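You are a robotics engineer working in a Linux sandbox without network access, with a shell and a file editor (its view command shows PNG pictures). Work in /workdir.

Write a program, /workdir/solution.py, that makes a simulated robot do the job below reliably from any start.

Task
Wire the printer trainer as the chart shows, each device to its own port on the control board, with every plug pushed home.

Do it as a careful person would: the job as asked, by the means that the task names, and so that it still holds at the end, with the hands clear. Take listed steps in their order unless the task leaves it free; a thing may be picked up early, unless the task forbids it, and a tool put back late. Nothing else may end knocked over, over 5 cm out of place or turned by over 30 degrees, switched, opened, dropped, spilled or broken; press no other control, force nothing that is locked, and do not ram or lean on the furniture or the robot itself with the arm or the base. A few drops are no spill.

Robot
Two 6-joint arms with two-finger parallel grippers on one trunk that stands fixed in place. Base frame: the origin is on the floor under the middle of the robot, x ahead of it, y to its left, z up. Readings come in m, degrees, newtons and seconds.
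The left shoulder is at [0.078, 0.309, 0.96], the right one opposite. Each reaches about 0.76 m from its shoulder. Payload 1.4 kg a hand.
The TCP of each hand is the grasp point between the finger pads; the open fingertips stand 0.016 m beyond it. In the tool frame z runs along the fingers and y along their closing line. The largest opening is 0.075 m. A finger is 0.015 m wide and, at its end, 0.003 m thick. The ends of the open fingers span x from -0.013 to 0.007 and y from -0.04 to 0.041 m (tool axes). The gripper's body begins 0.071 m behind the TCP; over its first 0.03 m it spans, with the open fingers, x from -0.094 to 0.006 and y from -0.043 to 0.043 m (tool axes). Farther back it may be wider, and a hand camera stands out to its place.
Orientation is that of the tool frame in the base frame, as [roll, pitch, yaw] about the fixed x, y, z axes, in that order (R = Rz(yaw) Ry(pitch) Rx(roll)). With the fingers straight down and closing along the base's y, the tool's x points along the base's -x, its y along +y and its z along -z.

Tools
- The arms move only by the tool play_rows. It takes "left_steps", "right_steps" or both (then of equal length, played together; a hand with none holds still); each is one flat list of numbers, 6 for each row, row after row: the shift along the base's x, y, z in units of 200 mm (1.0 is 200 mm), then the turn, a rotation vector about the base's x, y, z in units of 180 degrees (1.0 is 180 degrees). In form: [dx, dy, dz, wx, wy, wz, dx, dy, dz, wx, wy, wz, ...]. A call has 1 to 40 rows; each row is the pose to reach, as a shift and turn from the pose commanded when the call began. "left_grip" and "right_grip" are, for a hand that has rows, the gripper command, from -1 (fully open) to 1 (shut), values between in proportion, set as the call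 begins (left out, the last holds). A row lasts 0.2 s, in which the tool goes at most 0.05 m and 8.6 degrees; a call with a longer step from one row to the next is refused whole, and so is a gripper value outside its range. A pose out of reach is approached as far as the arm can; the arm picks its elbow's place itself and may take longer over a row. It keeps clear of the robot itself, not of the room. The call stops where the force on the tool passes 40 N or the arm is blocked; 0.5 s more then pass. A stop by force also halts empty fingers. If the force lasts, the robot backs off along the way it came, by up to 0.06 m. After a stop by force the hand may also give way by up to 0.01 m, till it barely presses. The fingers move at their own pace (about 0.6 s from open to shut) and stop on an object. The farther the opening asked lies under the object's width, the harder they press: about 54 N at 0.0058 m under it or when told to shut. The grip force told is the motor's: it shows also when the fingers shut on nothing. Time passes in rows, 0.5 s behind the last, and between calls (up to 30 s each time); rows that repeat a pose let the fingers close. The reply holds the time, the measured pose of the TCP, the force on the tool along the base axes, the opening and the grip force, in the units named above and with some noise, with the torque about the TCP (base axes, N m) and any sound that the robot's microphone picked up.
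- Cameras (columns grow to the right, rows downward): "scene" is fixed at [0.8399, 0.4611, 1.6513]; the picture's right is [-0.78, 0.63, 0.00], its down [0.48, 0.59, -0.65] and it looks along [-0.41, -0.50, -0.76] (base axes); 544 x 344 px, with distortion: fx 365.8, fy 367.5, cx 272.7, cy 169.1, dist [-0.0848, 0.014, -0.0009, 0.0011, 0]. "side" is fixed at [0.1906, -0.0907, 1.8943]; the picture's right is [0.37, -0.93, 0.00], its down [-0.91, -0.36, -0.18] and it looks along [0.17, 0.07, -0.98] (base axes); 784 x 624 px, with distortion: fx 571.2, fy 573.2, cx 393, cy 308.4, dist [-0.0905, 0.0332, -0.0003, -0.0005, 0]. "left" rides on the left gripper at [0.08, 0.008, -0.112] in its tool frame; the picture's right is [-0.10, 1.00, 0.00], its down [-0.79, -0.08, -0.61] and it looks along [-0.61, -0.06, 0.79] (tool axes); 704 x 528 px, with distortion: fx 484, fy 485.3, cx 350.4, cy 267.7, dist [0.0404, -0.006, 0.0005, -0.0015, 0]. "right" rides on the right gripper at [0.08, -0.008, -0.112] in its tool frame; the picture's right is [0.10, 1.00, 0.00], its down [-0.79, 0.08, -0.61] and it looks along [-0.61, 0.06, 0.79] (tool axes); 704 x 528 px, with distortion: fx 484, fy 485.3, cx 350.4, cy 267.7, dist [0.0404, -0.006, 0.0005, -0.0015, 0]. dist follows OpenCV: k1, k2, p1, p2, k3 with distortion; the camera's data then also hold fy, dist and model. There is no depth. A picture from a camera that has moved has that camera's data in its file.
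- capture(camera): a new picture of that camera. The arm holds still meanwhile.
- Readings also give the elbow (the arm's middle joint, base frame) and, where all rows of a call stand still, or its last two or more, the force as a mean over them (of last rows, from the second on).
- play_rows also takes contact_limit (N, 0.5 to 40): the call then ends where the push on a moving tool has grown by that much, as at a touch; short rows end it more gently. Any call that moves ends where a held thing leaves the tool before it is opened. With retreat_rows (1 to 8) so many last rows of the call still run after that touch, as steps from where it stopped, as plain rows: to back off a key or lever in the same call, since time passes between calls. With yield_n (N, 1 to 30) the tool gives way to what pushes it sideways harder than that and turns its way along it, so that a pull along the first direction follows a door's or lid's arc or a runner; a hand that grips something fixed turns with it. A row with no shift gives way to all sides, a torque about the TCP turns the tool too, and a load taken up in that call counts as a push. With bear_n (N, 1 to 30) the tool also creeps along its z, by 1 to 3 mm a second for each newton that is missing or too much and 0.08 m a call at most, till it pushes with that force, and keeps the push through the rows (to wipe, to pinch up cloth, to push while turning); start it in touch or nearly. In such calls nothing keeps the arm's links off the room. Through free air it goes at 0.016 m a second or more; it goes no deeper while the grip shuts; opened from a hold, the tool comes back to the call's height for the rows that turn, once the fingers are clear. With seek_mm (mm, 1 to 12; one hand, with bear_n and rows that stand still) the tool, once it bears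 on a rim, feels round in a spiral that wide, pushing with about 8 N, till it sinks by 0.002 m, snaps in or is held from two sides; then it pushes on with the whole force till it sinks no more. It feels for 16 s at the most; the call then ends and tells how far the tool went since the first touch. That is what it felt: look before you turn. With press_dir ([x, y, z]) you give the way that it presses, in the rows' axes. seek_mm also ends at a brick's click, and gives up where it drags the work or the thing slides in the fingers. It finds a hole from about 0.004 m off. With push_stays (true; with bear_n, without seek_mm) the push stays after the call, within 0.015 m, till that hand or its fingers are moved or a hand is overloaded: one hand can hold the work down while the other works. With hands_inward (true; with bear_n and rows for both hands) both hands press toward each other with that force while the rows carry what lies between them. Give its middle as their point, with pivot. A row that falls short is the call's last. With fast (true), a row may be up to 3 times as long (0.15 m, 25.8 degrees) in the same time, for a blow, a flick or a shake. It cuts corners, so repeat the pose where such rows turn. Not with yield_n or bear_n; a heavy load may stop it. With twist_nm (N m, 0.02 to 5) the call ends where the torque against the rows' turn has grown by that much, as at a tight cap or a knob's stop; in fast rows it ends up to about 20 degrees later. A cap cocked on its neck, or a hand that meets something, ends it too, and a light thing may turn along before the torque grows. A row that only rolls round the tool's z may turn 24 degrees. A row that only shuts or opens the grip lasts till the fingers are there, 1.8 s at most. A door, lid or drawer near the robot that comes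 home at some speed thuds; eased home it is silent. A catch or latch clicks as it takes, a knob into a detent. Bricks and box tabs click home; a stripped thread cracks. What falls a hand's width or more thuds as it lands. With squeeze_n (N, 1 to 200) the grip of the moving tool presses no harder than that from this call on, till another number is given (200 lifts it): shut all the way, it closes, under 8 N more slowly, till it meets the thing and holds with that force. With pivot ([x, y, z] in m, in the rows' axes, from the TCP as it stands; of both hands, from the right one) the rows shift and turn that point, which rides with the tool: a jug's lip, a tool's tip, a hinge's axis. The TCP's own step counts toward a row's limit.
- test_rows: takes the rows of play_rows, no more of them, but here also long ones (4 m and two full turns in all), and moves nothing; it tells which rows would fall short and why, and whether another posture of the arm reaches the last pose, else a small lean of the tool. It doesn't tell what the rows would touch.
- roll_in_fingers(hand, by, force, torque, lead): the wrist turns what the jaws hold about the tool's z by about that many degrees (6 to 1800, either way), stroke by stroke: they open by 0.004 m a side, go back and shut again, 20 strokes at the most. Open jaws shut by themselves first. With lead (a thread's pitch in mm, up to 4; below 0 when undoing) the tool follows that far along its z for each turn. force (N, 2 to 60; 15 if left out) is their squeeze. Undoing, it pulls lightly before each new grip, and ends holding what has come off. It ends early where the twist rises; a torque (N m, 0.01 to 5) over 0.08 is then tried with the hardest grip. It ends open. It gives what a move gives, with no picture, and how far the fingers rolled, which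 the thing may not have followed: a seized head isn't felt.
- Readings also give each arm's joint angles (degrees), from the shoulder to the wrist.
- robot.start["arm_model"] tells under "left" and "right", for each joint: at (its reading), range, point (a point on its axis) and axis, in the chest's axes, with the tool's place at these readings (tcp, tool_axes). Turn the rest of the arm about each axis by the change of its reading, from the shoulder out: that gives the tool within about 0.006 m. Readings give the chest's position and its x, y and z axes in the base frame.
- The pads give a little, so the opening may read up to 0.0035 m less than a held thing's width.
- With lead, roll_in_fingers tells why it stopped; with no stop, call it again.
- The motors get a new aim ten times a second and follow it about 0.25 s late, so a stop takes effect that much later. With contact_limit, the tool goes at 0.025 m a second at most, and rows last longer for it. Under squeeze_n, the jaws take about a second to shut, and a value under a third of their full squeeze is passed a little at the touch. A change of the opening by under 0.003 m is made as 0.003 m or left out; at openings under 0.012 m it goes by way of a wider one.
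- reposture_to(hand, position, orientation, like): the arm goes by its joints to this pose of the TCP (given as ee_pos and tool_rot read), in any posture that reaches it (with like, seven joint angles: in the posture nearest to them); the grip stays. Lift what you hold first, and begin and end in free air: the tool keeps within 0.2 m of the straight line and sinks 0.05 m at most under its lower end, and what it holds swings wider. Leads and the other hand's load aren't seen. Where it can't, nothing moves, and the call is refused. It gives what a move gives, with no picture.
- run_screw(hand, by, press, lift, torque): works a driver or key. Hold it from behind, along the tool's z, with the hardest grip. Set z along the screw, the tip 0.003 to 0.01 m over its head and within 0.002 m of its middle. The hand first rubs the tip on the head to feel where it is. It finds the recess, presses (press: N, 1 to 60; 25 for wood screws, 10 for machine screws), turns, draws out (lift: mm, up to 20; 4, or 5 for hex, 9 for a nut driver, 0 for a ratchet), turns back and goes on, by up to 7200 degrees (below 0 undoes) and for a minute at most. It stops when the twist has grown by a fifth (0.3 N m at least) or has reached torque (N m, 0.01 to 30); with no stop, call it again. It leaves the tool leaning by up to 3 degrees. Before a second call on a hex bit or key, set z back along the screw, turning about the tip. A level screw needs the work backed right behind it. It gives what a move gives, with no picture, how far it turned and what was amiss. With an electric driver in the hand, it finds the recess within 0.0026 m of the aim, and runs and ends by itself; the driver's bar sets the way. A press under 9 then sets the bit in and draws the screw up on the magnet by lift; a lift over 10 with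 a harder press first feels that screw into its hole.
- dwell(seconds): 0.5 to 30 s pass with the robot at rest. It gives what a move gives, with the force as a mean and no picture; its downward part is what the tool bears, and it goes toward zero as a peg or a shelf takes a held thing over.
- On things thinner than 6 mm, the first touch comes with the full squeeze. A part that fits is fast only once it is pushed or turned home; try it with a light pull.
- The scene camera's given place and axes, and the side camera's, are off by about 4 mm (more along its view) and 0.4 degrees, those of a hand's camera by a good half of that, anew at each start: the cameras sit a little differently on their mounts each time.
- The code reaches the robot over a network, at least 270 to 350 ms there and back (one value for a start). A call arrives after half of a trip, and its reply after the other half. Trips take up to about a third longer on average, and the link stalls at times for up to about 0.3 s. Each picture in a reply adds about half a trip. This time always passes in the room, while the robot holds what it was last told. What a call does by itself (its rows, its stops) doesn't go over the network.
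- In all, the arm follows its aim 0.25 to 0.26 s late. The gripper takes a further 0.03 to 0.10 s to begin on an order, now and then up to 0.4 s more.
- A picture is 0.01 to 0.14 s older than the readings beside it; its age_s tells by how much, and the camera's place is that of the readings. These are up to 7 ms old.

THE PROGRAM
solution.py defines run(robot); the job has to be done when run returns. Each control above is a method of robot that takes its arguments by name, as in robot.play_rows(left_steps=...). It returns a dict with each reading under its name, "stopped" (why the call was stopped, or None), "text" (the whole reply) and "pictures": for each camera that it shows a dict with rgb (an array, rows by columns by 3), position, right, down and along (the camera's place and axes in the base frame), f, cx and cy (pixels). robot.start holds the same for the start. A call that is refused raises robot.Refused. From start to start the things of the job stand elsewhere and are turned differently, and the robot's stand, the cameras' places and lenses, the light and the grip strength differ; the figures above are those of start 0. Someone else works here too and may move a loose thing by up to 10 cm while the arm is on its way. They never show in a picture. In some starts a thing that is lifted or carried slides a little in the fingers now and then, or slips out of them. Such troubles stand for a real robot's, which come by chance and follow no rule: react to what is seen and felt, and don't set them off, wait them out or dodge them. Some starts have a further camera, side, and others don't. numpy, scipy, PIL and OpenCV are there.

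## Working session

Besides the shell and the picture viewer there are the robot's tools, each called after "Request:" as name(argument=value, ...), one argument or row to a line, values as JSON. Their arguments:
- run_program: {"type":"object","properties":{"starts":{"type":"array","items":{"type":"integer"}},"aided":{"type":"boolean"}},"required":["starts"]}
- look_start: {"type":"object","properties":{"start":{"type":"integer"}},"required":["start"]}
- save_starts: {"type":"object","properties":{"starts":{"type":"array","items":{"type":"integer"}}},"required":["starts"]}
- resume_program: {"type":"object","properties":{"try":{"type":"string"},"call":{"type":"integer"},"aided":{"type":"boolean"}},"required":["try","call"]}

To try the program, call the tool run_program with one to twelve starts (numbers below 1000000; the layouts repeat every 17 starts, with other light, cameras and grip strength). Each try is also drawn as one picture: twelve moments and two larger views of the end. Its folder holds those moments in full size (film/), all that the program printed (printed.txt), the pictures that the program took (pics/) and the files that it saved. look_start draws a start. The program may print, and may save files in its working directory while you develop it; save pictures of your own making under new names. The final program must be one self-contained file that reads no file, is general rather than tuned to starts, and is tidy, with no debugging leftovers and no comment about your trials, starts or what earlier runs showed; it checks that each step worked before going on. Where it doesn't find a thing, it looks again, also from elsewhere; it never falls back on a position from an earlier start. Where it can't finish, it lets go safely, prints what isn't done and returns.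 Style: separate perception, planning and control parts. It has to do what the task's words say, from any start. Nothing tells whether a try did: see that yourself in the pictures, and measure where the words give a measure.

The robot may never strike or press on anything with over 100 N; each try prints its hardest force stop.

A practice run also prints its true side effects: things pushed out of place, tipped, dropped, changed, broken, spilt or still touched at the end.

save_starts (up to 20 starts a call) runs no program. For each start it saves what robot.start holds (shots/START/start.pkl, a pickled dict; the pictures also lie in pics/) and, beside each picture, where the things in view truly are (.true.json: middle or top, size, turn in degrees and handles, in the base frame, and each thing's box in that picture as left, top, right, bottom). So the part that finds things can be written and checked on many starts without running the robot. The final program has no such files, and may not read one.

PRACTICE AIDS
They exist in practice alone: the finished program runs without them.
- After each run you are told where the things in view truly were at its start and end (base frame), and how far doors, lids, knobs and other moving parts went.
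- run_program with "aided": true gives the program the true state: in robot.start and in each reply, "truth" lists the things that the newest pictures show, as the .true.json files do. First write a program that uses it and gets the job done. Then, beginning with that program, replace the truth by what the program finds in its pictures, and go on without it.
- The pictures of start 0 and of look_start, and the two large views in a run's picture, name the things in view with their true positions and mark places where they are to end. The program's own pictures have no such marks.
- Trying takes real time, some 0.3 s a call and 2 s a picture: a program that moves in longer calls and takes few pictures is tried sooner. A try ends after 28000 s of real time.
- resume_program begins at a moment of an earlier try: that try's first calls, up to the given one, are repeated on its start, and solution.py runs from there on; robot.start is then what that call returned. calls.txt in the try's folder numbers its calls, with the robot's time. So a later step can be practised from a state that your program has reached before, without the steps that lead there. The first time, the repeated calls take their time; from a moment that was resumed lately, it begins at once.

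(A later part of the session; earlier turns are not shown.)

```bash
cd /workdir; cat src/c_plugs.py
```

```text
# ---------------------------------------------------------------------------------------- colours

def plate_white(view):
    """Colour of the blank plate in this picture; None if too little of it shows."""
    blank = np.r_[grid(np.arange(-120, 0, 10), [-185, -170, -160, 160, 190], [12]),
                  grid([-24, -14], np.arange(-190, 191, 10), [12])] * MM
    pixels = view.project(blank)
    pixels = pixels[sample(view.clear, pixels) > 0.99]
    if len(pixels) < 12:
        return None
    colours = sample(view.rgb.astype(np.float32), pixels)
    return np.median(colours[colours[:, 0] >= np.median(colours[:, 0])], 0)


def colour_maps(view, white):
    """How far each pixel has the colour of each lead, or of a plug's nose (packed)."""
    rgb = blurred(view.rgb, 0.7) / white.astype(np.float32)
    value = rgb.max(-1)
    around = cv2.blur(cv2.morphologyEx(value, cv2.MORPH_CLOSE, np.ones((61, 61), np.uint8)), (15, 15))
    red, green, blue = np.moveaxis(np.log(blurred(rgb, 0.6) + 0.03), -1, 0)
    tint = np.maximum(np.maximum(abs(red - green), abs(green - blue)), abs(red - blue))
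    maps = {'black': ramp(value / np.clip(around, 0.42, 0.72), 0.75, 0.45) * ramp(tint, 0.5, 0.25),
            'red': ramp(red - green, 0.25, 0.8) * ramp(blue - green, 0.35, 0.2) * ramp(green - blue, 0.7, 0.4),
            'yellow': ramp(green - blue, 0.3, 1.0) * ramp(red - green, 0.6, 0.4) * ramp(red - green, -0.2, -0.05),
            'blue': ramp(blue - red, 0.25, 0.8) * ramp(blue - green, 0.05, 0.25)}
    ground = cv2.medianBlur(np.clip(value[::2, ::2] * 128, 0, 255).astype(np.uint8), 41) / np.float32(128)
    ground = np.clip(cv2.resize(ground, value.shape[::-1]), 0.45, 0.8)
    maps['nose'] = (0.5 * ramp(value / ground, 0.6, 0.9) + 0.5 * ramp(value / ground, 1.0, 1.3)) * ramp(tint, 0.5, 0.3)
    return {kind: packed(share) for kind, share in maps.items()}


class Evidence:
    """What a picture says for and against leads (-1 to 1), given the things that hide or resemble them."""

    def __init__(self, view, white, scene):
        self.view, self.white, self.eye = view, white, view.pose[:3, 3]
        self.colours = colour_maps(view, white)
        shading = blurred(view.rgb, 0.7) / white.astype(np.float32)
        self.shading, self.shade = packed(shading / 1.5), packed(np.sqrt(blurred(shading.max(-1), 1.2)) / 1.5)
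        self.cover = packed(np.ones(view.clear.shape))  # distance of the nearest standing thing
        beyond, on_plate = self.grounds(scene)
        self.alike = {colour: beyond.copy() for colour in COLOURS} | {'nose': beyond | on_plate}
        for solid, colour in scene.solids()[2:]:
            depths = (solid - self.eye) @ view.pose[:3, 2]
            if depths.min() > 0.01:
                mask = view.outline([solid], margin=3)
                self.cover[mask] = np.minimum(self.cover[mask], packed(depths.mean()))
                self.alike[colour or 'nose'] |= mask
        self.layers = {}

    def grounds(self, scene):
        """Masks of the pixels that show the chart or something off the table, and of those on the plate."""
        rows, columns = np.mgrid[2:self.cover.shape[0]:4, 2:self.cover.shape[1]:4]
        pixels = np.c_[columns.ravel(), rows.ravel()]

        def on(box, margin=0.0):
            return within(self.view.at_height(pixels, box[1, 2]), box, margin)

        beyond = ~on(TABLE, 3 * MM)
        if scene.chart is not None:
            eye, rays = carry(inv(scene.chart), [self.eye])[0], self.view.rays(pixels) @ scene.chart[:3, :3]
            reach = -eye[0] / rays[:, 0]
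            hits = eye[1:] + reach[:, None] * rays[:, 1:] - [0, CHART_SIZE[1] / 2]
            beyond |= (reach > 0) & (abs(hits) < CHART_SIZE / 2 + 5 * MM).all(1)
        return [cv2.resize(mask.reshape(rows.shape).astype(np.uint8), self.cover.shape[::-1]) > 0
                for mask in (beyond, on(PLATE) & ~on(BOARD))]

    def without(self, plugs):
        """The evidence that is left when these plugs are accounted for."""
        rest = copy.copy(self)
        solids = [np.r_[plug.solid(), carry(plug.frame, corners(*BOOT_BOX))] for plug in plugs if self.shows(plug.middle())]
        taken = self.view.outline(solids, margin=2)
        rest.alike, rest.layers = {colour: mask | taken for colour, mask in self.alike.items()}, {}
        return rest

    def votes(self, colour):
        return np.minimum(self.colours[colour] / np.float32(127) - 1, 1 - np.float32(0.85) * self.alike[colour]) * self.view.clear

    def clutter(self):
        """Where any lead shows, with a rim round it."""
        if 'clutter' not in self.layers:
            votes = np.max([self.votes(colour) for colour in COLOURS], 0)
            self.layers['clutter'] = cv2.dilate(packed(ramp(votes, 0.2, 0.8)), np.ones((7, 7), np.uint8))
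        return self.layers['clutter']

    def steps(self, colour):
        """The shading, with how far an edge at each pixel counts for a plug of the colour."""
        if ('steps', colour) not in self.layers:
            self.layers['steps', colour] = np.dstack([self.shading, packed(self.view.clear * (1 - 0.6 * self.alike[colour]))])
        return self.layers['steps', colour]

    def read(self, colour, local):
        """Votes for the colour, a nose and a boot at points of the camera's frame; none is against a hidden point."""
        if colour not in self.layers:
            votes = blurred(np.dstack([self.votes(kind) for kind in (colour, 'nose', 'black')]), 2)
            self.layers[colour] = np.dstack([packed(votes / 2 + 0.5), self.cover])
        values = sample(self.layers[colour], self.view.pixels(local), 0.5)
        return np.maximum(2 * values[..., :-1] - 1, np.where(local[..., 2:] > values[..., -1:], 0, -1))

    def local(self, points):
        return (points - self.eye) @ self.view.pose[:3, :3]

    def shows(self, points):
        return sample(self.view.clear, self.view.project(points)) > 0.5


def climb(score, spread, rounds=10, count=160, start=None):
    """The step that scores best, found by drawing ever closer round the best of random steps."""
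    generator = np.random.default_rng(0)
    best = middle = np.zeros(len(spread)) if start is None else start
    scatter = np.diag(np.square(spread))
    for _ in range(rounds):
        steps = np.r_[[best, middle], generator.multivariate_normal(middle, scatter, count, method='cholesky')]
        scores = score(steps)
        elite = steps[np.argsort(-scores)[:count // 8]]
        scatter = 0.25 * scatter + 0.75 * (elite - middle).T @ (elite - middle) / len(elite)
        best, middle = elite[0], elite.mean(0)
    return best, scores.max()


# ---------------------------------------------------------------------------------------- chart

def find_chart(sights):
    """The chart's frame by its three coloured bars; None if they do not show."""
    along = np.linspace(*CHART_BAR_ENDS + [3 * MM, -3 * MM], 12)
    ys = np.r_[along, CHART_BAR_ENDS + [-12 * MM, 12 * MM]]
    weights = np.r_[np.ones(12), -2, -2] / 12

    def score(places, blur):
        frames, total = chart_frame(places), 0
        for colour, height in CHART_BARS.items():
            points = carry(frames, grid([0], ys, [height]))
            votes = sum(sample(cv2.GaussianBlur(s.colours[colour] * s.view.clear, (0, 0), blur), s.view.project(points)) for s in sights)
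            total = total + np.sqrt(np.maximum(votes @ weights, 0))
        return total

    seeds = grid(np.arange(0.1, 0.34, 5 * MM), np.arange(-0.16, 0.161, 0.02), np.arange(-24, 25, 3) * DEG)
    start = seeds[score(seeds, 3).argmax()]
    place, value = climb(lambda places: score(places, 1.5), [4 * MM, 12 * MM, 2 * DEG], 6, start=start)
    return chart_frame(place) if value > 0.8 else None


# ---------------------------------------------------------------------------------------- plugs

def blocked(points, eyes, box):
    """Whether a box stands between points (n, m, 3) and their eyes (n, 3)."""
    inverse = 1 / (eyes[:, None] - points + np.float32(1e-9))
    one, other = (box[0] - points) * inverse, (box[1] - points) * inverse
    enter, leave = np.minimum(one, other), np.maximum(one, other)
    enter = np.maximum(np.maximum(enter[..., 0], enter[..., 1]), enter[..., 2])
    return np.minimum(np.minimum(leave[..., 0], leave[..., 1]), leave[..., 2]) > np.maximum(enter, 0)


class Block:
    """A rounded box with sample points on the three faces and nine edges that show from its upper corner."""
    CORNERS = np.array([[1, 1], [1, -1], [-1, 1]])  # the inner edge and the two of the outline

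    def __init__(self, box, radius, count, hiders):
        self.middle, self.half, self.radius = box.mean(0), (box[1] - box[0]) / 2, radius
        self.hiders = [hider.astype(np.float32) for hider in hiders]
        cells = (np.arange(count) * 2 + 1) / count - 1
        self.faces = np.concatenate([np.roll(grid([1], cells, cells), a, 1) for a in range(3)]) * self.half
        self.areas = 4 * self.half.prod() / self.half / count ** 2
        edges = np.array([[np.roll(grid(np.linspace(-0.8, 0.8, 5), [i], [j]), a, 1) for i, j in self.CORNERS] for a in range(3)])
        self.edges = edges * (self.half - radius)
        self.borders = (edges == 1).all(2)

    def turned(self, points, eyes):
        """The points mirrored to the side of each eye, and which of them nothing hides."""
        points = (self.middle + np.sign(eyes - self.middle)[:, None] * points).astype(np.float32)
        return points, ~np.any([blocked(points, eyes, hider) for hider in self.hiders], 0)

    def patches(self, eyes):
        """Points on the faces, with the area that each stands for as seen from the eye."""
        points, shown = self.turned(self.faces, eyes)
        sight = eyes - self.middle
        slant = np.maximum(abs(sight) - self.half, 0) / norm(sight, axis=1, keepdims=True)
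        return points, shown * np.repeat(slant * self.areas, len(self.faces) // 3, 1)

    def outlines(self, eyes):
        """Points on the edges (eyes, direction, corner, along, 3), and which of them show."""
        sight = abs(eyes - self.middle)
        bulge = np.zeros((len(eyes), 3, 3, 1, 3))
        for a in range(3):
            others = [(a + 1) % 3, (a + 2) % 3]
            bulge[:, a, :, 0][..., others] = unit(sight[:, others[::-1]])[:, None] * self.CORNERS
            bulge[:, a, 0, 0, others] = np.sqrt(0.5)
        points, shown = self.turned((self.edges + self.radius * bulge).reshape(len(eyes), -1, 3), eyes)
        facing = ((sight > self.half)[:, None, None] & self.borders).any(-1)
        return points.reshape(-1, 3, 3, 5, 3), shown.reshape(-1, 3, 3, 5) & facing[..., None]


class PlugModel:
    """Scores poses of a plug against pictures."""
    TRAIL = (np.outer([22, 25.5, 30, 36], [0, 0, -1]) * MM).astype(np.float32)  # boot and first stretch of cable
    TRAIL_AREAS = np.array([35, 30, 30, 20]) * MM ** 2
    FULL_AREA, FULL_LENGTH = 450 * MM ** 2, 100 * MM

    def __init__(self, colour):
        self.colour = colour
        body, nose = body_box(colour), nose_box(colour)
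        self.body, self.nose = Block(body, 1.1 * MM, 4, [nose, BOOT_BOX]), Block(nose, 0.5 * MM, 3, [body])
        self.corners = np.r_[corners(*body), corners(*nose)]

    def areas(self, sight, local, eyes, distance):
        """Votes of the faces less their unevenness, weighted by the room that they take up in the picture."""
        total = 0
        for kind, block in enumerate((self.body, self.nose)):
            points, areas = block.patches(eyes)
            points = carry(local, points)
            shade = 1.5 * sample(sight.shade, sight.view.pixels(points)).reshape(len(eyes), 3, -1)
            weights = areas.reshape(shade.shape) + 1e-12
            uneven = abs(shade - np.average(shade, 2, weights)[..., None]).reshape(areas.shape)
            total = total + ((sight.read(self.colour, points)[..., kind] - ramp(uneven, 0.01, 0.1)) * areas).sum(1)
        trail = np.broadcast_to(self.TRAIL, (len(eyes), 4, 3))
        areas = self.TRAIL_AREAS * ~blocked(trail, eyes, self.nose.hiders[0]) * norm(unit(eyes)[:, :2], axis=1)[:, None]
        total = total + (sight.read(self.colour, carry(local, trail))[..., ::2].max(-1) * areas).sum(1)
        return total * (distance / norm(eyes - self.body.middle, axis=1)) ** 2 / self.FULL_AREA

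    def edges(self, sight, local, eyes, masked):
        """Steps of brightness or colour across the edges."""
        total = 0
        for block in (self.body, self.nose):
            points, shown = block.outlines(eyes)
            if block is self.nose:
                shown &= points[..., 2] > 0.9 * MM
            pixels = sight.view.pixels(carry(local, points.reshape(len(eyes), -1, 3))).reshape(-1, 3, 3, 5, 2)
            along = pixels[..., -1, :] - pixels[..., 0, :]
            across = unit(along)[..., None, ::-1] * np.float32([1, -1])
            one, other = (sample(sight.steps(self.colour), pixels + side * across) for side in (1, -1))
            step = norm(((one - other)[..., :3] * shown[..., None]).sum(-2), axis=-1) / np.maximum(shown.sum(-1), 1)
            weight = (shown * np.minimum(one[..., 3], other[..., 3]) if masked else shown).mean(-1)
            # An inner edge that falls together with the outline must not count twice.
            apart = abs(((pixels[:, :, 1:, 2] - pixels[:, :, :1, 2]) * across[:, :, :1, 0]).sum(-1))
            weight[:, :, 0] *= ramp(np.where(weight[:, :, 1:] > 0, apart, 9).min(-1), 2, 5)
            length = norm(along, axis=-1) * norm(eyes, axis=1)[:, None, None] / sight.view.lens[0, 0] / 0.7
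            total = total + (np.log1p(75 * step) / 3.3 * weight * length).sum((1, 2))
        return total / self.FULL_LENGTH

    def score(self, frames, sights, around, edges=1.0, masked=True):
        """Sum over the pictures, each good for about one, of poses near a point."""
        total = 0
        for sight in sights:
            local = (inv(sight.view.pose) @ frames).astype(np.float32)
            eyes = -(local[:, None, :3, 3] @ local[:, :3, :3])[:, 0]
            total = total + self.areas(sight, local, eyes, norm(sight.eye - around))
            if edges:
                total = total + edges * self.edges(sight, local, eyes, masked)
        return total / (1 + edges)


MODELS = {colour: PlugModel(colour) for colour in COLOURS}
PLUG_TURNS = np.concatenate([plug_turn(*grid(np.arange(count) / count * 2 * np.pi, [dip * DEG], np.arange(4) * np.pi / 4).T)
                             for dip, count in ((-65, 6), (-40, 12), (-18, 16), (0, 20), (18, 16), (40, 12), (62, 8), (85, 3))])


def resting(frames, model, relief):
    """Log prior of poses: a plug does not sink into things, and mostly lies flat on them."""
    heights = relief.clearance(carry(frames, model.corners))
    lowest, second_face = heights.min(1), np.sort(heights[:, :8], 1)[:, 3]
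    return (-0.3 * ramp(-lowest, 0.5 * MM, 8 * MM) - 0.1 * ramp(lowest, 0.5 * MM, 6 * MM)
            - 0.05 * ramp(lowest, 0, 40 * MM) - 0.1 * ramp(second_face, 1 * MM, 6 * MM))


def refine_plug(colour, frame, sights, relief, spread=(2 * MM, 9 * DEG), rounds=8):
    """The plug that fits best near a pose."""
    model, back = MODELS[colour], pose([0, 0, BODY_LENGTH / 2])
    middle = frame @ inv(back)

    def score(steps):
        frames = nudged(middle, steps) @ back
        return model.score(frames, sights, middle[:3, 3]) + resting(frames, model, relief)

    step, value = climb(score, np.repeat(spread, 3), rounds, 120)
    return Plug(colour, nudged(middle, step) @ back, value)


def realign_plug(plug, sight):
    """The plug shifted over the table to where this picture shows it; its quality is that in this picture."""
    def score(steps):
        frames = shifted(plug.frame, np.c_[steps, np.zeros(len(steps))])
        return MODELS[plug.colour].score(frames, [sight], plug.middle()) - 0.06 * np.log1p((norm(steps, axis=1) / (5 * MM)) ** 2)

    seeds = grid(*[np.arange(-36, 37, 3) * MM] * 2)
    step, value = climb(score, [2 * MM] * 2, 4, start=seeds[score(seeds).argmax()])
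    return Plug(plug.colour, shifted(plug.frame, [*step, 0]), value)


def fit_plug(colour, middle, sights, relief):
    """The plug that fits best with its body about a point, however it is turned."""
    model, back = MODELS[colour], pose([0, 0, BODY_LENGTH / 2])
    middles = pose(middle, PLUG_TURNS)
    scores = model.score(middles @ back, sights, middle, edges=0)
    middles = np.repeat(middles[np.argsort(-scores)[:150]], 8, 0)
    frames = nudged(middles, np.random.default_rng(0).normal(0, np.repeat([2.5 * MM, 6 * DEG], 3), (1200, 6))) @ back
    scores = model.score(frames, sights, middle, edges=0) + resting(frames, model, relief)
    fits = []
    for _ in range(4):
        best = frames[scores.argmax()]
        fits.append(refine_plug(colour, best, sights, relief, (1.5 * MM, 10 * DEG), 4))
        scores = np.where(frames[:, :3, 2] @ best[:3, 2] > 0.8, -9, scores)
    best = max(fits, key=lambda plug: plug.quality).frame
    return max((refine_plug(colour, best @ pose(turn=about(2, roll)), sights, relief, (1.2 * MM, 8 * DEG), 6)
                for roll in (0, np.pi / 3, -np.pi / 3)), key=lambda plug: plug.quality)


def blob_votes(sight, colour, points):
    """Whether a patch of the colour, as thick as a plug's body, shows at each point."""
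    thickness = [cv2.distanceTransform(((sight.colours[colour] > packed(level)) & sight.view.clear).astype(np.uint8), cv2.DIST_L2, 3)
                 for level in (0.55, 0.15)]
    local = sight.local(points)
    pixels = sight.view.pixels(local)
    values = sample(np.dstack(thickness + [sight.alike[colour], sight.cover / np.float32(254)]), pixels)
    radii = values[:, :2] * local[:, 2:] / sight.view.lens[0, 0]
    votes = ((2 * ramp(radii, 1.5 * MM, 6 * MM) - 1) * (radii < 16 * MM) - [0, 0.25]).max(1)
    return np.clip(votes, np.where(local[:, 2] > values[:, 3], 0, -1), 1 - 0.8 * values[:, 2]) * sample(sight.view.clear, pixels)


def showing_best(sights, point):
    """The few pictures that show a point from nearest."""
    return sorted((sight for sight in sights if sight.shows(point)), key=lambda sight: norm(sight.eye - point))[:5]


def find_plugs(colour, sights, points, relief, most):
    """Loose plugs of a colour with their bodies near some of the points, the surest first."""
    prior = -0.25 * ramp(relief.clearance(points), 7 * MM, 30 * MM)
    plugs, votes = [], sum(blob_votes(sight, colour, points) for sight in sights)
    for _ in range(most + 3):
        best = (votes + prior).argmax()
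        if (votes + prior)[best] < 0.6 or len(plugs) == most:
            break
        showing = showing_best(sights, points[best])
        plug = fit_plug(colour, points[best], showing, relief)
        plug.total = (votes + prior)[best]; plug.views = len(showing)
        prior[norm(points - points[best], axis=1) < 10 * MM] = -9
        if plug.quality > 0.5 * len(showing) ** 0.8:
            plugs.append(plug)
            prior[norm(points - plug.middle(), axis=1) < 10 * MM] = -9
            sights = [sight.without([plug]) for sight in sights]
            votes = sum(blob_votes(sight, colour, points) for sight in sights)
    return plugs


def resting_places(relief, low, high, height):
    """Points between two corners of the table, up to a height over what is below them."""
    step = 4 * MM
    low, high = np.maximum(low[:2], TABLE[0, :2]), np.minimum(high[:2], TABLE[1, :2])
    ground, heights = grid(np.arange(low[0], high[0], step), np.arange(low[1], high[1], step), [0]), np.arange(6 * MM, 0.1, step)
    below, above = np.nonzero((heights + relief.clearance(ground)[:, None] > 4 * MM)
                              & (heights + relief.clearance(ground, 20 * MM)[:, None] < height))
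    return ground[below] + np.outer(heights[above], UP)


SEEMING = 3.5 * MM  # blur makes a held plug look this much farther away than it is


def fit_hold(hold, sight, spread, depth_spread, gap=None):
    """How a plug sits in the fingers, given how it is expected to; also the quality of the fit.

    One picture tells little of the distance: gap(frames) is how far the plug would be from what it has touched.
    """
    model, tool, spread = MODELS[hold.colour], sight.view.tool, np.array(spread)
    tip = carry(tool, [hold.tip()])[0]
    ray = unit(carry(tool, [hold.middle])[0] - sight.eye)

    def score(steps):
        frames = tool @ hold.frame(steps)
        depth = (carry(frames, [[0, 0, NOSE_LENGTH]])[:, 0] - tip) @ ray
        doubt = ((steps / spread) ** 2).sum(1) + (depth / depth_spread) ** 2
        if gap is not None:
            doubt += np.log1p((gap(frames) / (0.7 * MM)) ** 2) * 6
        return model.score(shifted(frames, SEEMING * ray), [sight], tip, 2.5, masked=False) - doubt / 80

    along = ray @ tool[:3, :3] * [1, 0, 1]
    lattice = grid(np.linspace(-1, 1, 3) * min(spread[0], depth_spread) / 2, np.linspace(-2, 2, 29) * spread[0],
                   np.linspace(-2.7, 2.7, 31) * spread[3])
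    seeds = np.c_[lattice[:, :2] @ [along, np.cross(along, [0, 1, 0])], lattice[:, 2]]
    seeds = seeds[abs(hold.angle + seeds[:, 3] - 50 * DEG) < max(70 * DEG, abs(hold.angle - 50 * DEG) + 5 * DEG)]
    scores, fits = score(seeds), []
    for _ in range(4):
        start = seeds[scores.argmax()]
        fits.append(climb(score, np.minimum(spread, [2 * MM, 0.5 * MM, 2 * MM, 5 * DEG]), 8, 100, start))
        scores[abs(seeds[:, 3] - start[3]) < spread[3] / 3] = -9
    step, quality = max(fits, key=lambda fit: fit[1])
    return hold.moved(step), quality


def follow_hold(hold, sight, gap=None):
    """How a plug sits in the fingers now, and the fit's quality.  It stays gauged unless it has slid."""
    fresh, quality = fit_hold(hold, sight, [7 * MM, 0.7 * MM, 7 * MM, 28 * DEG], (4 if gap is None else 10) * MM, gap)
    across = hold.angle > 40 * DEG  # across the line of sight, very different angles look alike
    if gap is None and (hold.gauged or across):
        kept, kept_quality = fit_hold(hold, sight, [2.5 * MM, 0.7 * MM, 2.5 * MM, 3 * DEG], 0.7 * MM)
        if kept_quality > quality - (0.25 if across else 0.07):
            return replace(kept, gauged=hold.gauged and norm(kept.tip() - hold.tip()) < 3 * MM), kept_quality
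    return replace(fresh, gauged=gap is not None), quality


def seated_quality(socket, sights):
    """How well the pictures show a plug in a socket, on average; None if none shows the socket."""
    frame = seated(socket)
    showing = showing_best(sights, plug_middle(frame))
    return MODELS[socket.colour].score(frame[None], showing, plug_middle(frame))[0] / len(showing) if showing else None
```

```bash
cd /workdir; cat dev/prof.py; cat dev/t29.py; cat dev/t30.py
```

```text
class HeldPicture:
    """The picture of a held plug, squared up to the fingers: its rows follow each other from tail to nose."""
    STEP, REACH = 0.2 * MM, np.array([40, 14]) * MM
    ROUNDING, CHAMFER, MARGIN = 1.1 * MM, 1.4 * MM, 1.2 * MM

    def __init__(self, view, white):
        self.eye = carry(inv(view.tool), [view.pose[:3, 3]])[0]
        self.ray = unit((PINCH - self.eye) * [1, 0, 1])
        self.axes = np.array([np.cross([0, 1, 0], self.ray), [0, 1, 0]])
        rows, columns = (np.arange(-reach, reach, self.STEP) for reach in self.REACH)
        pixels = view.project(carry(view.tool, PINCH + grid(rows, columns) @ self.axes)).reshape(len(rows), -1, 2)
        image = np.log(sample((view.rgb / white).astype(np.float32), pixels) + np.float32(0.06))
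        down = np.gradient(cv2.GaussianBlur(image, (0, 0), 3, sigmaY=1.2), axis=0)
        aside = np.gradient(cv2.GaussianBlur(image, (0, 0), 1.2, sigmaY=6), axis=1)
        self.edge, self.side, self.rise = (np.log1p(100 * step) / 3 for step in (
            norm(down, axis=-1), norm(aside, axis=-1), np.maximum(down.max(-1), 0)))
        self.unrest = np.cumsum(self.edge - 0.15, 0) / 50
        self.pale = ramp(blurred(image.min(-1), 2), -1.2, -0.6)

    def features(self, hold, frames):
        (deep, wide), (thick, slim) = (box(hold.colour)[1, :2][::-1 if hold.sideways else 1] for box in (body_box, nose_box))
        r, c, m = self.ROUNDING, self.CHAMFER, self.MARGIN
        # Seen from the side: the corners of the body and of the nose's end, the near ones first, and the nose's root.
        corner = np.r_[grid([deep - r, r - deep], [0], [-r, r - BODY_LENGTH]),
                       grid([thick - c, c - thick], [0], [NOSE_LENGTH - c]), [[thick, 0, 0]]]
        local = np.swapaxes(carry(frames @ pose(turn=about(2, -hold.sideways * np.pi / 2)), corner) - self.eye, 0, 1)
        scale = (PINCH - self.eye) @ self.ray / (local @ self.ray)
        rows, middles = local @ self.axes[0] * scale, local[..., 1] * scale + self.eye[1]

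        def at(image, row, near, offsets):
            columns = middles[near, :, None] + scale[near, :, None] * offsets
            places = np.stack([columns, row[:, None] + 0 * columns], -1)
            return sample(image, (places + self.REACH[::-1]) / self.STEP).mean(1)

        def unrest(upper, lower, *where):
            return (at(self.unrest, upper - m, *where) - at(self.unrest, lower + m, *where)) * (upper - lower > 2 * m)

        both = np.array([-1, 1])
        spine, shoulders = both * (slim - 2 * MM), both * (wide + max(slim, 3.6 * MM)) / 2
        r += DIL
        tip, root = np.maximum(rows[4], rows[5]) + c, np.maximum(rows[0] + r, rows[6])
        front, rear = np.maximum(rows[0], rows[2]) + r, np.minimum(rows[1], rows[3]) - r
        brow, heel = rows[0] + 0.8 * r, rows[1] - 0.8 * r
        faced, backed = ramp(front - brow, 1 * MM, 2.5 * MM), ramp(heel - rear, 1 * MM, 2.5 * MM)
        return np.stack([at(self.edge, tip, 4, spine), at(self.rise, root, 0, spine), at(self.edge, front, 0, shoulders), at(self.edge, rear, 3, shoulders),
            at(self.edge, heel, 1, spine), backed * (at(self.edge, heel, 1, shoulders) - B), faced * (at(self.edge, brow, 0, np.r_[spine, shoulders]) - B),
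            unrest(brow, heel, 0, np.r_[spine, shoulders]), unrest(front, brow, 2, shoulders), unrest(heel, rear, 3, shoulders), unrest(tip, root, 6, spine),
            at(self.side, (tip + root) / 2, 6, both * slim), at(self.pale, (tip + root) / 2, 6, spine), at(self.pale, rear + m, 3, shoulders),faced,backed], -1)
NAMES='tip root front rear heel heelS brow Rtop Rfront Rrear Rnose Snose Wnose Wrear faced backed'.split()
DIL,B=-.3*MM,.1
exec(open('/workdir/dev/load.py').read())
O=sum([pickle.load(open(f,'rb')) for f in sorted(glob.glob('/workdir/data/holds_*.pkl'))],[])
def mkview(o): v=View.__new__(View); v.__dict__.update(o['view']); return v
def rect(o,k=.15):
    v=mkview(o); eye=carry(inv(v.tool),[v.pose[:3,3]])[0]; ray=unit((PINCH-eye)*[1,0,1]); ac=np.cross([0,1,0],-ray)*-1
    ac*=np.sign(ac[0]); g=grid(np.arange(28,-26,-k),np.arange(-11,11,k))*MM
    P=PINCH+g[:,:1]*ac+g[:,1:]*[0,1,0]
    return sample(v.rgb.astype(np.float32),v.project(carry(v.tool,P))).reshape(-1,len(np.arange(-11,11,k)),3)/v.white,eye,ray,ac
if __name__=='__main__' and sys.argv[0].endswith('t29.py'):
    rows=[]
    for side in (False,True):
        C=sorted([o for o in O if o['prior'][3]==side and o['true'][2] and o['reg']],key=lambda o:o['true'][1]); C=[C[int(i)] for i in np.linspace(1,len(C)-2,10)]; ims=[]
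        for o in C:
            im,eye,ray,ac=rect(o); im=(255*np.clip(im*.9,0,1)**.5).astype(np.uint8).copy(); H=Hold('black',o['true'][0],o['true'][1],side)
            P=carry(H.frame(),np.r_[corners(*body_box('black')),corners(*nose_box('black'))])-eye; s=(P@ac)/(P@ray)*((PINCH-eye)@ray)
            for i,x in enumerate(s): cv2.line(im,(0 if i<8 else 135,int((28-x*1e3)/.15)),(10 if i<8 else 146,int((28-x*1e3)/.15)),(255,0,0),1)
            cv2.putText(im,'%.0f %s'%(o['true'][1]/DEG,o['name']),(3,14),0,.45,(255,255,0),1); ims.append(im)
        rows.append(ims)
    sheet('/workdir/pics/m1.png',rows)
exec(open('/workdir/dev/t29.py').read().split("if __name__")[0]); exec(open('/workdir/dev/prof.py').read())
for a in sys.argv[1:]: exec(a)
from multiprocessing import Pool
from scipy.optimize import minimize
from scipy.special import logsumexp
cv2.setNumThreads(1)
W0=np.array([1,2,1,1,1,-.3,1,-.3,.3,-1,-1,-1,-1,.5,.5,.3,1,-1,-1,-1.])
import os
if os.path.exists('data/w.npy'): W0=np.load('data/w.npy')
TH=np.arange(-6,112,2.)*DEG
def job(o):
    v=mkview(o); P=HeldPicture(v,v.white); side=o['prior'][3]
    d=np.clip((o['true'][0]-PINCH)@P.ray,-12*MM,12*MM); s0=(o['true'][0]-PINCH)@P.axes[0]
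    G=grid(TH,s0+np.arange(-9,9.1,.35)*MM,np.arange(-1.5,1.6,.6)*MM)
    mid=PINCH+d*P.ray+G[:,1:]@P.axes; H=Hold('black',None,0,side)
    F=P.features(H,pose(mid,about(1,G[:,0])@about(2,side*np.pi/2))@pose([0,0,BODY_LENGTH/2])).reshape(len(TH),-1,len(W0)).astype(np.float32)
    k=np.argsort(-(F@W0),1)[:,:25]; return np.take_along_axis(F,k[...,None],1)
C=[o for o in O if o['true'][2] and 0<o['true'][1]<108*DEG and norm(o['true'][0]-PINCH)<16*MM]
F=np.array(Pool(2).map(job,C)); T=np.array([o['true'][1] for o in C]); side=np.array([o['prior'][3] for o in C])
lab=np.log(np.exp(-.5*((TH-T[:,None])/(3*DEG))**2)+.003)
def loss(w):
    S=F@w.astype(np.float32); A=S+lab[...,None]; la,ls=logsumexp(A,(1,2)),logsumexp(S,(1,2))
    g=np.einsum('nts,ntsf->f',np.exp(S-ls[:,None,None])-np.exp(A-la[:,None,None]),F)
    return (ls-la).sum()+.05*((w-W0*np.abs(w).mean()/np.abs(W0).mean())**2).sum()*0+.02*(w@w),g+.04*w
def report(w,tag):
    e=(TH[(F@w).max(2).argmax(1)]-T)/DEG
    print(tag,' | '.join('%s%d-%d n%d med %.1f p90 %.0f bad %d'%('s'*s,a,b,m.sum(),np.median(e[m]),np.percentile(abs(e[m]),90),(abs(e[m])>12).sum()) for s in (0,1) for a,b in ((0,40),(40,70),(70,110)) for m in [(side==s)&(T>a*DEG)&(T<=b*DEG)] if m.any()))
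e=np.array([o['old'][1] for o in C])/DEG-T/DEG; print('old bad',(abs(e)>12).sum(),'of',len(e))
report(W0,'w0'); r=minimize(loss,W0*(1 if os.path.exists('data/w.npy') else 4),jac=True,method='L-BFGS-B',options=dict(maxiter=40)); report(r.x,'w'); print(r.fun/len(C),dict(zip(NAMES,r.x.round(1).tolist())))
if len(sys.argv)>1: sys.exit()
est=TH[(F@r.x).max(2).argmax(1)]; sc=(F@r.x).max((1,2)); bad=np.flatnonzero(abs(est-T)>12*DEG); ims=[]
print('score ok',np.percentile(np.delete(sc,bad),[1,5,25,50,90]).round(1),'bad',np.sort(sc[bad]).round())
for i in bad[:40]:
    o=C[i]; im=rect(o,.2)[0]; im=(255*np.clip(im*.9,0,1)**.5).astype(np.uint8).copy()
    cv2.putText(im,'t%.0f e%.0f %.0f'%(T[i]/DEG,est[i]/DEG,sc[i]),(2,12),0,.42,(255,0,0),1); cv2.putText(im,'%s %d'%(o['name'],o['n']),(2,265),0,.4,(255,255,0),1); ims.append(im)
sheet('/workdir/pics/m1.png',[ims[i:i+13] for i in range(0,len(ims),13)])
```

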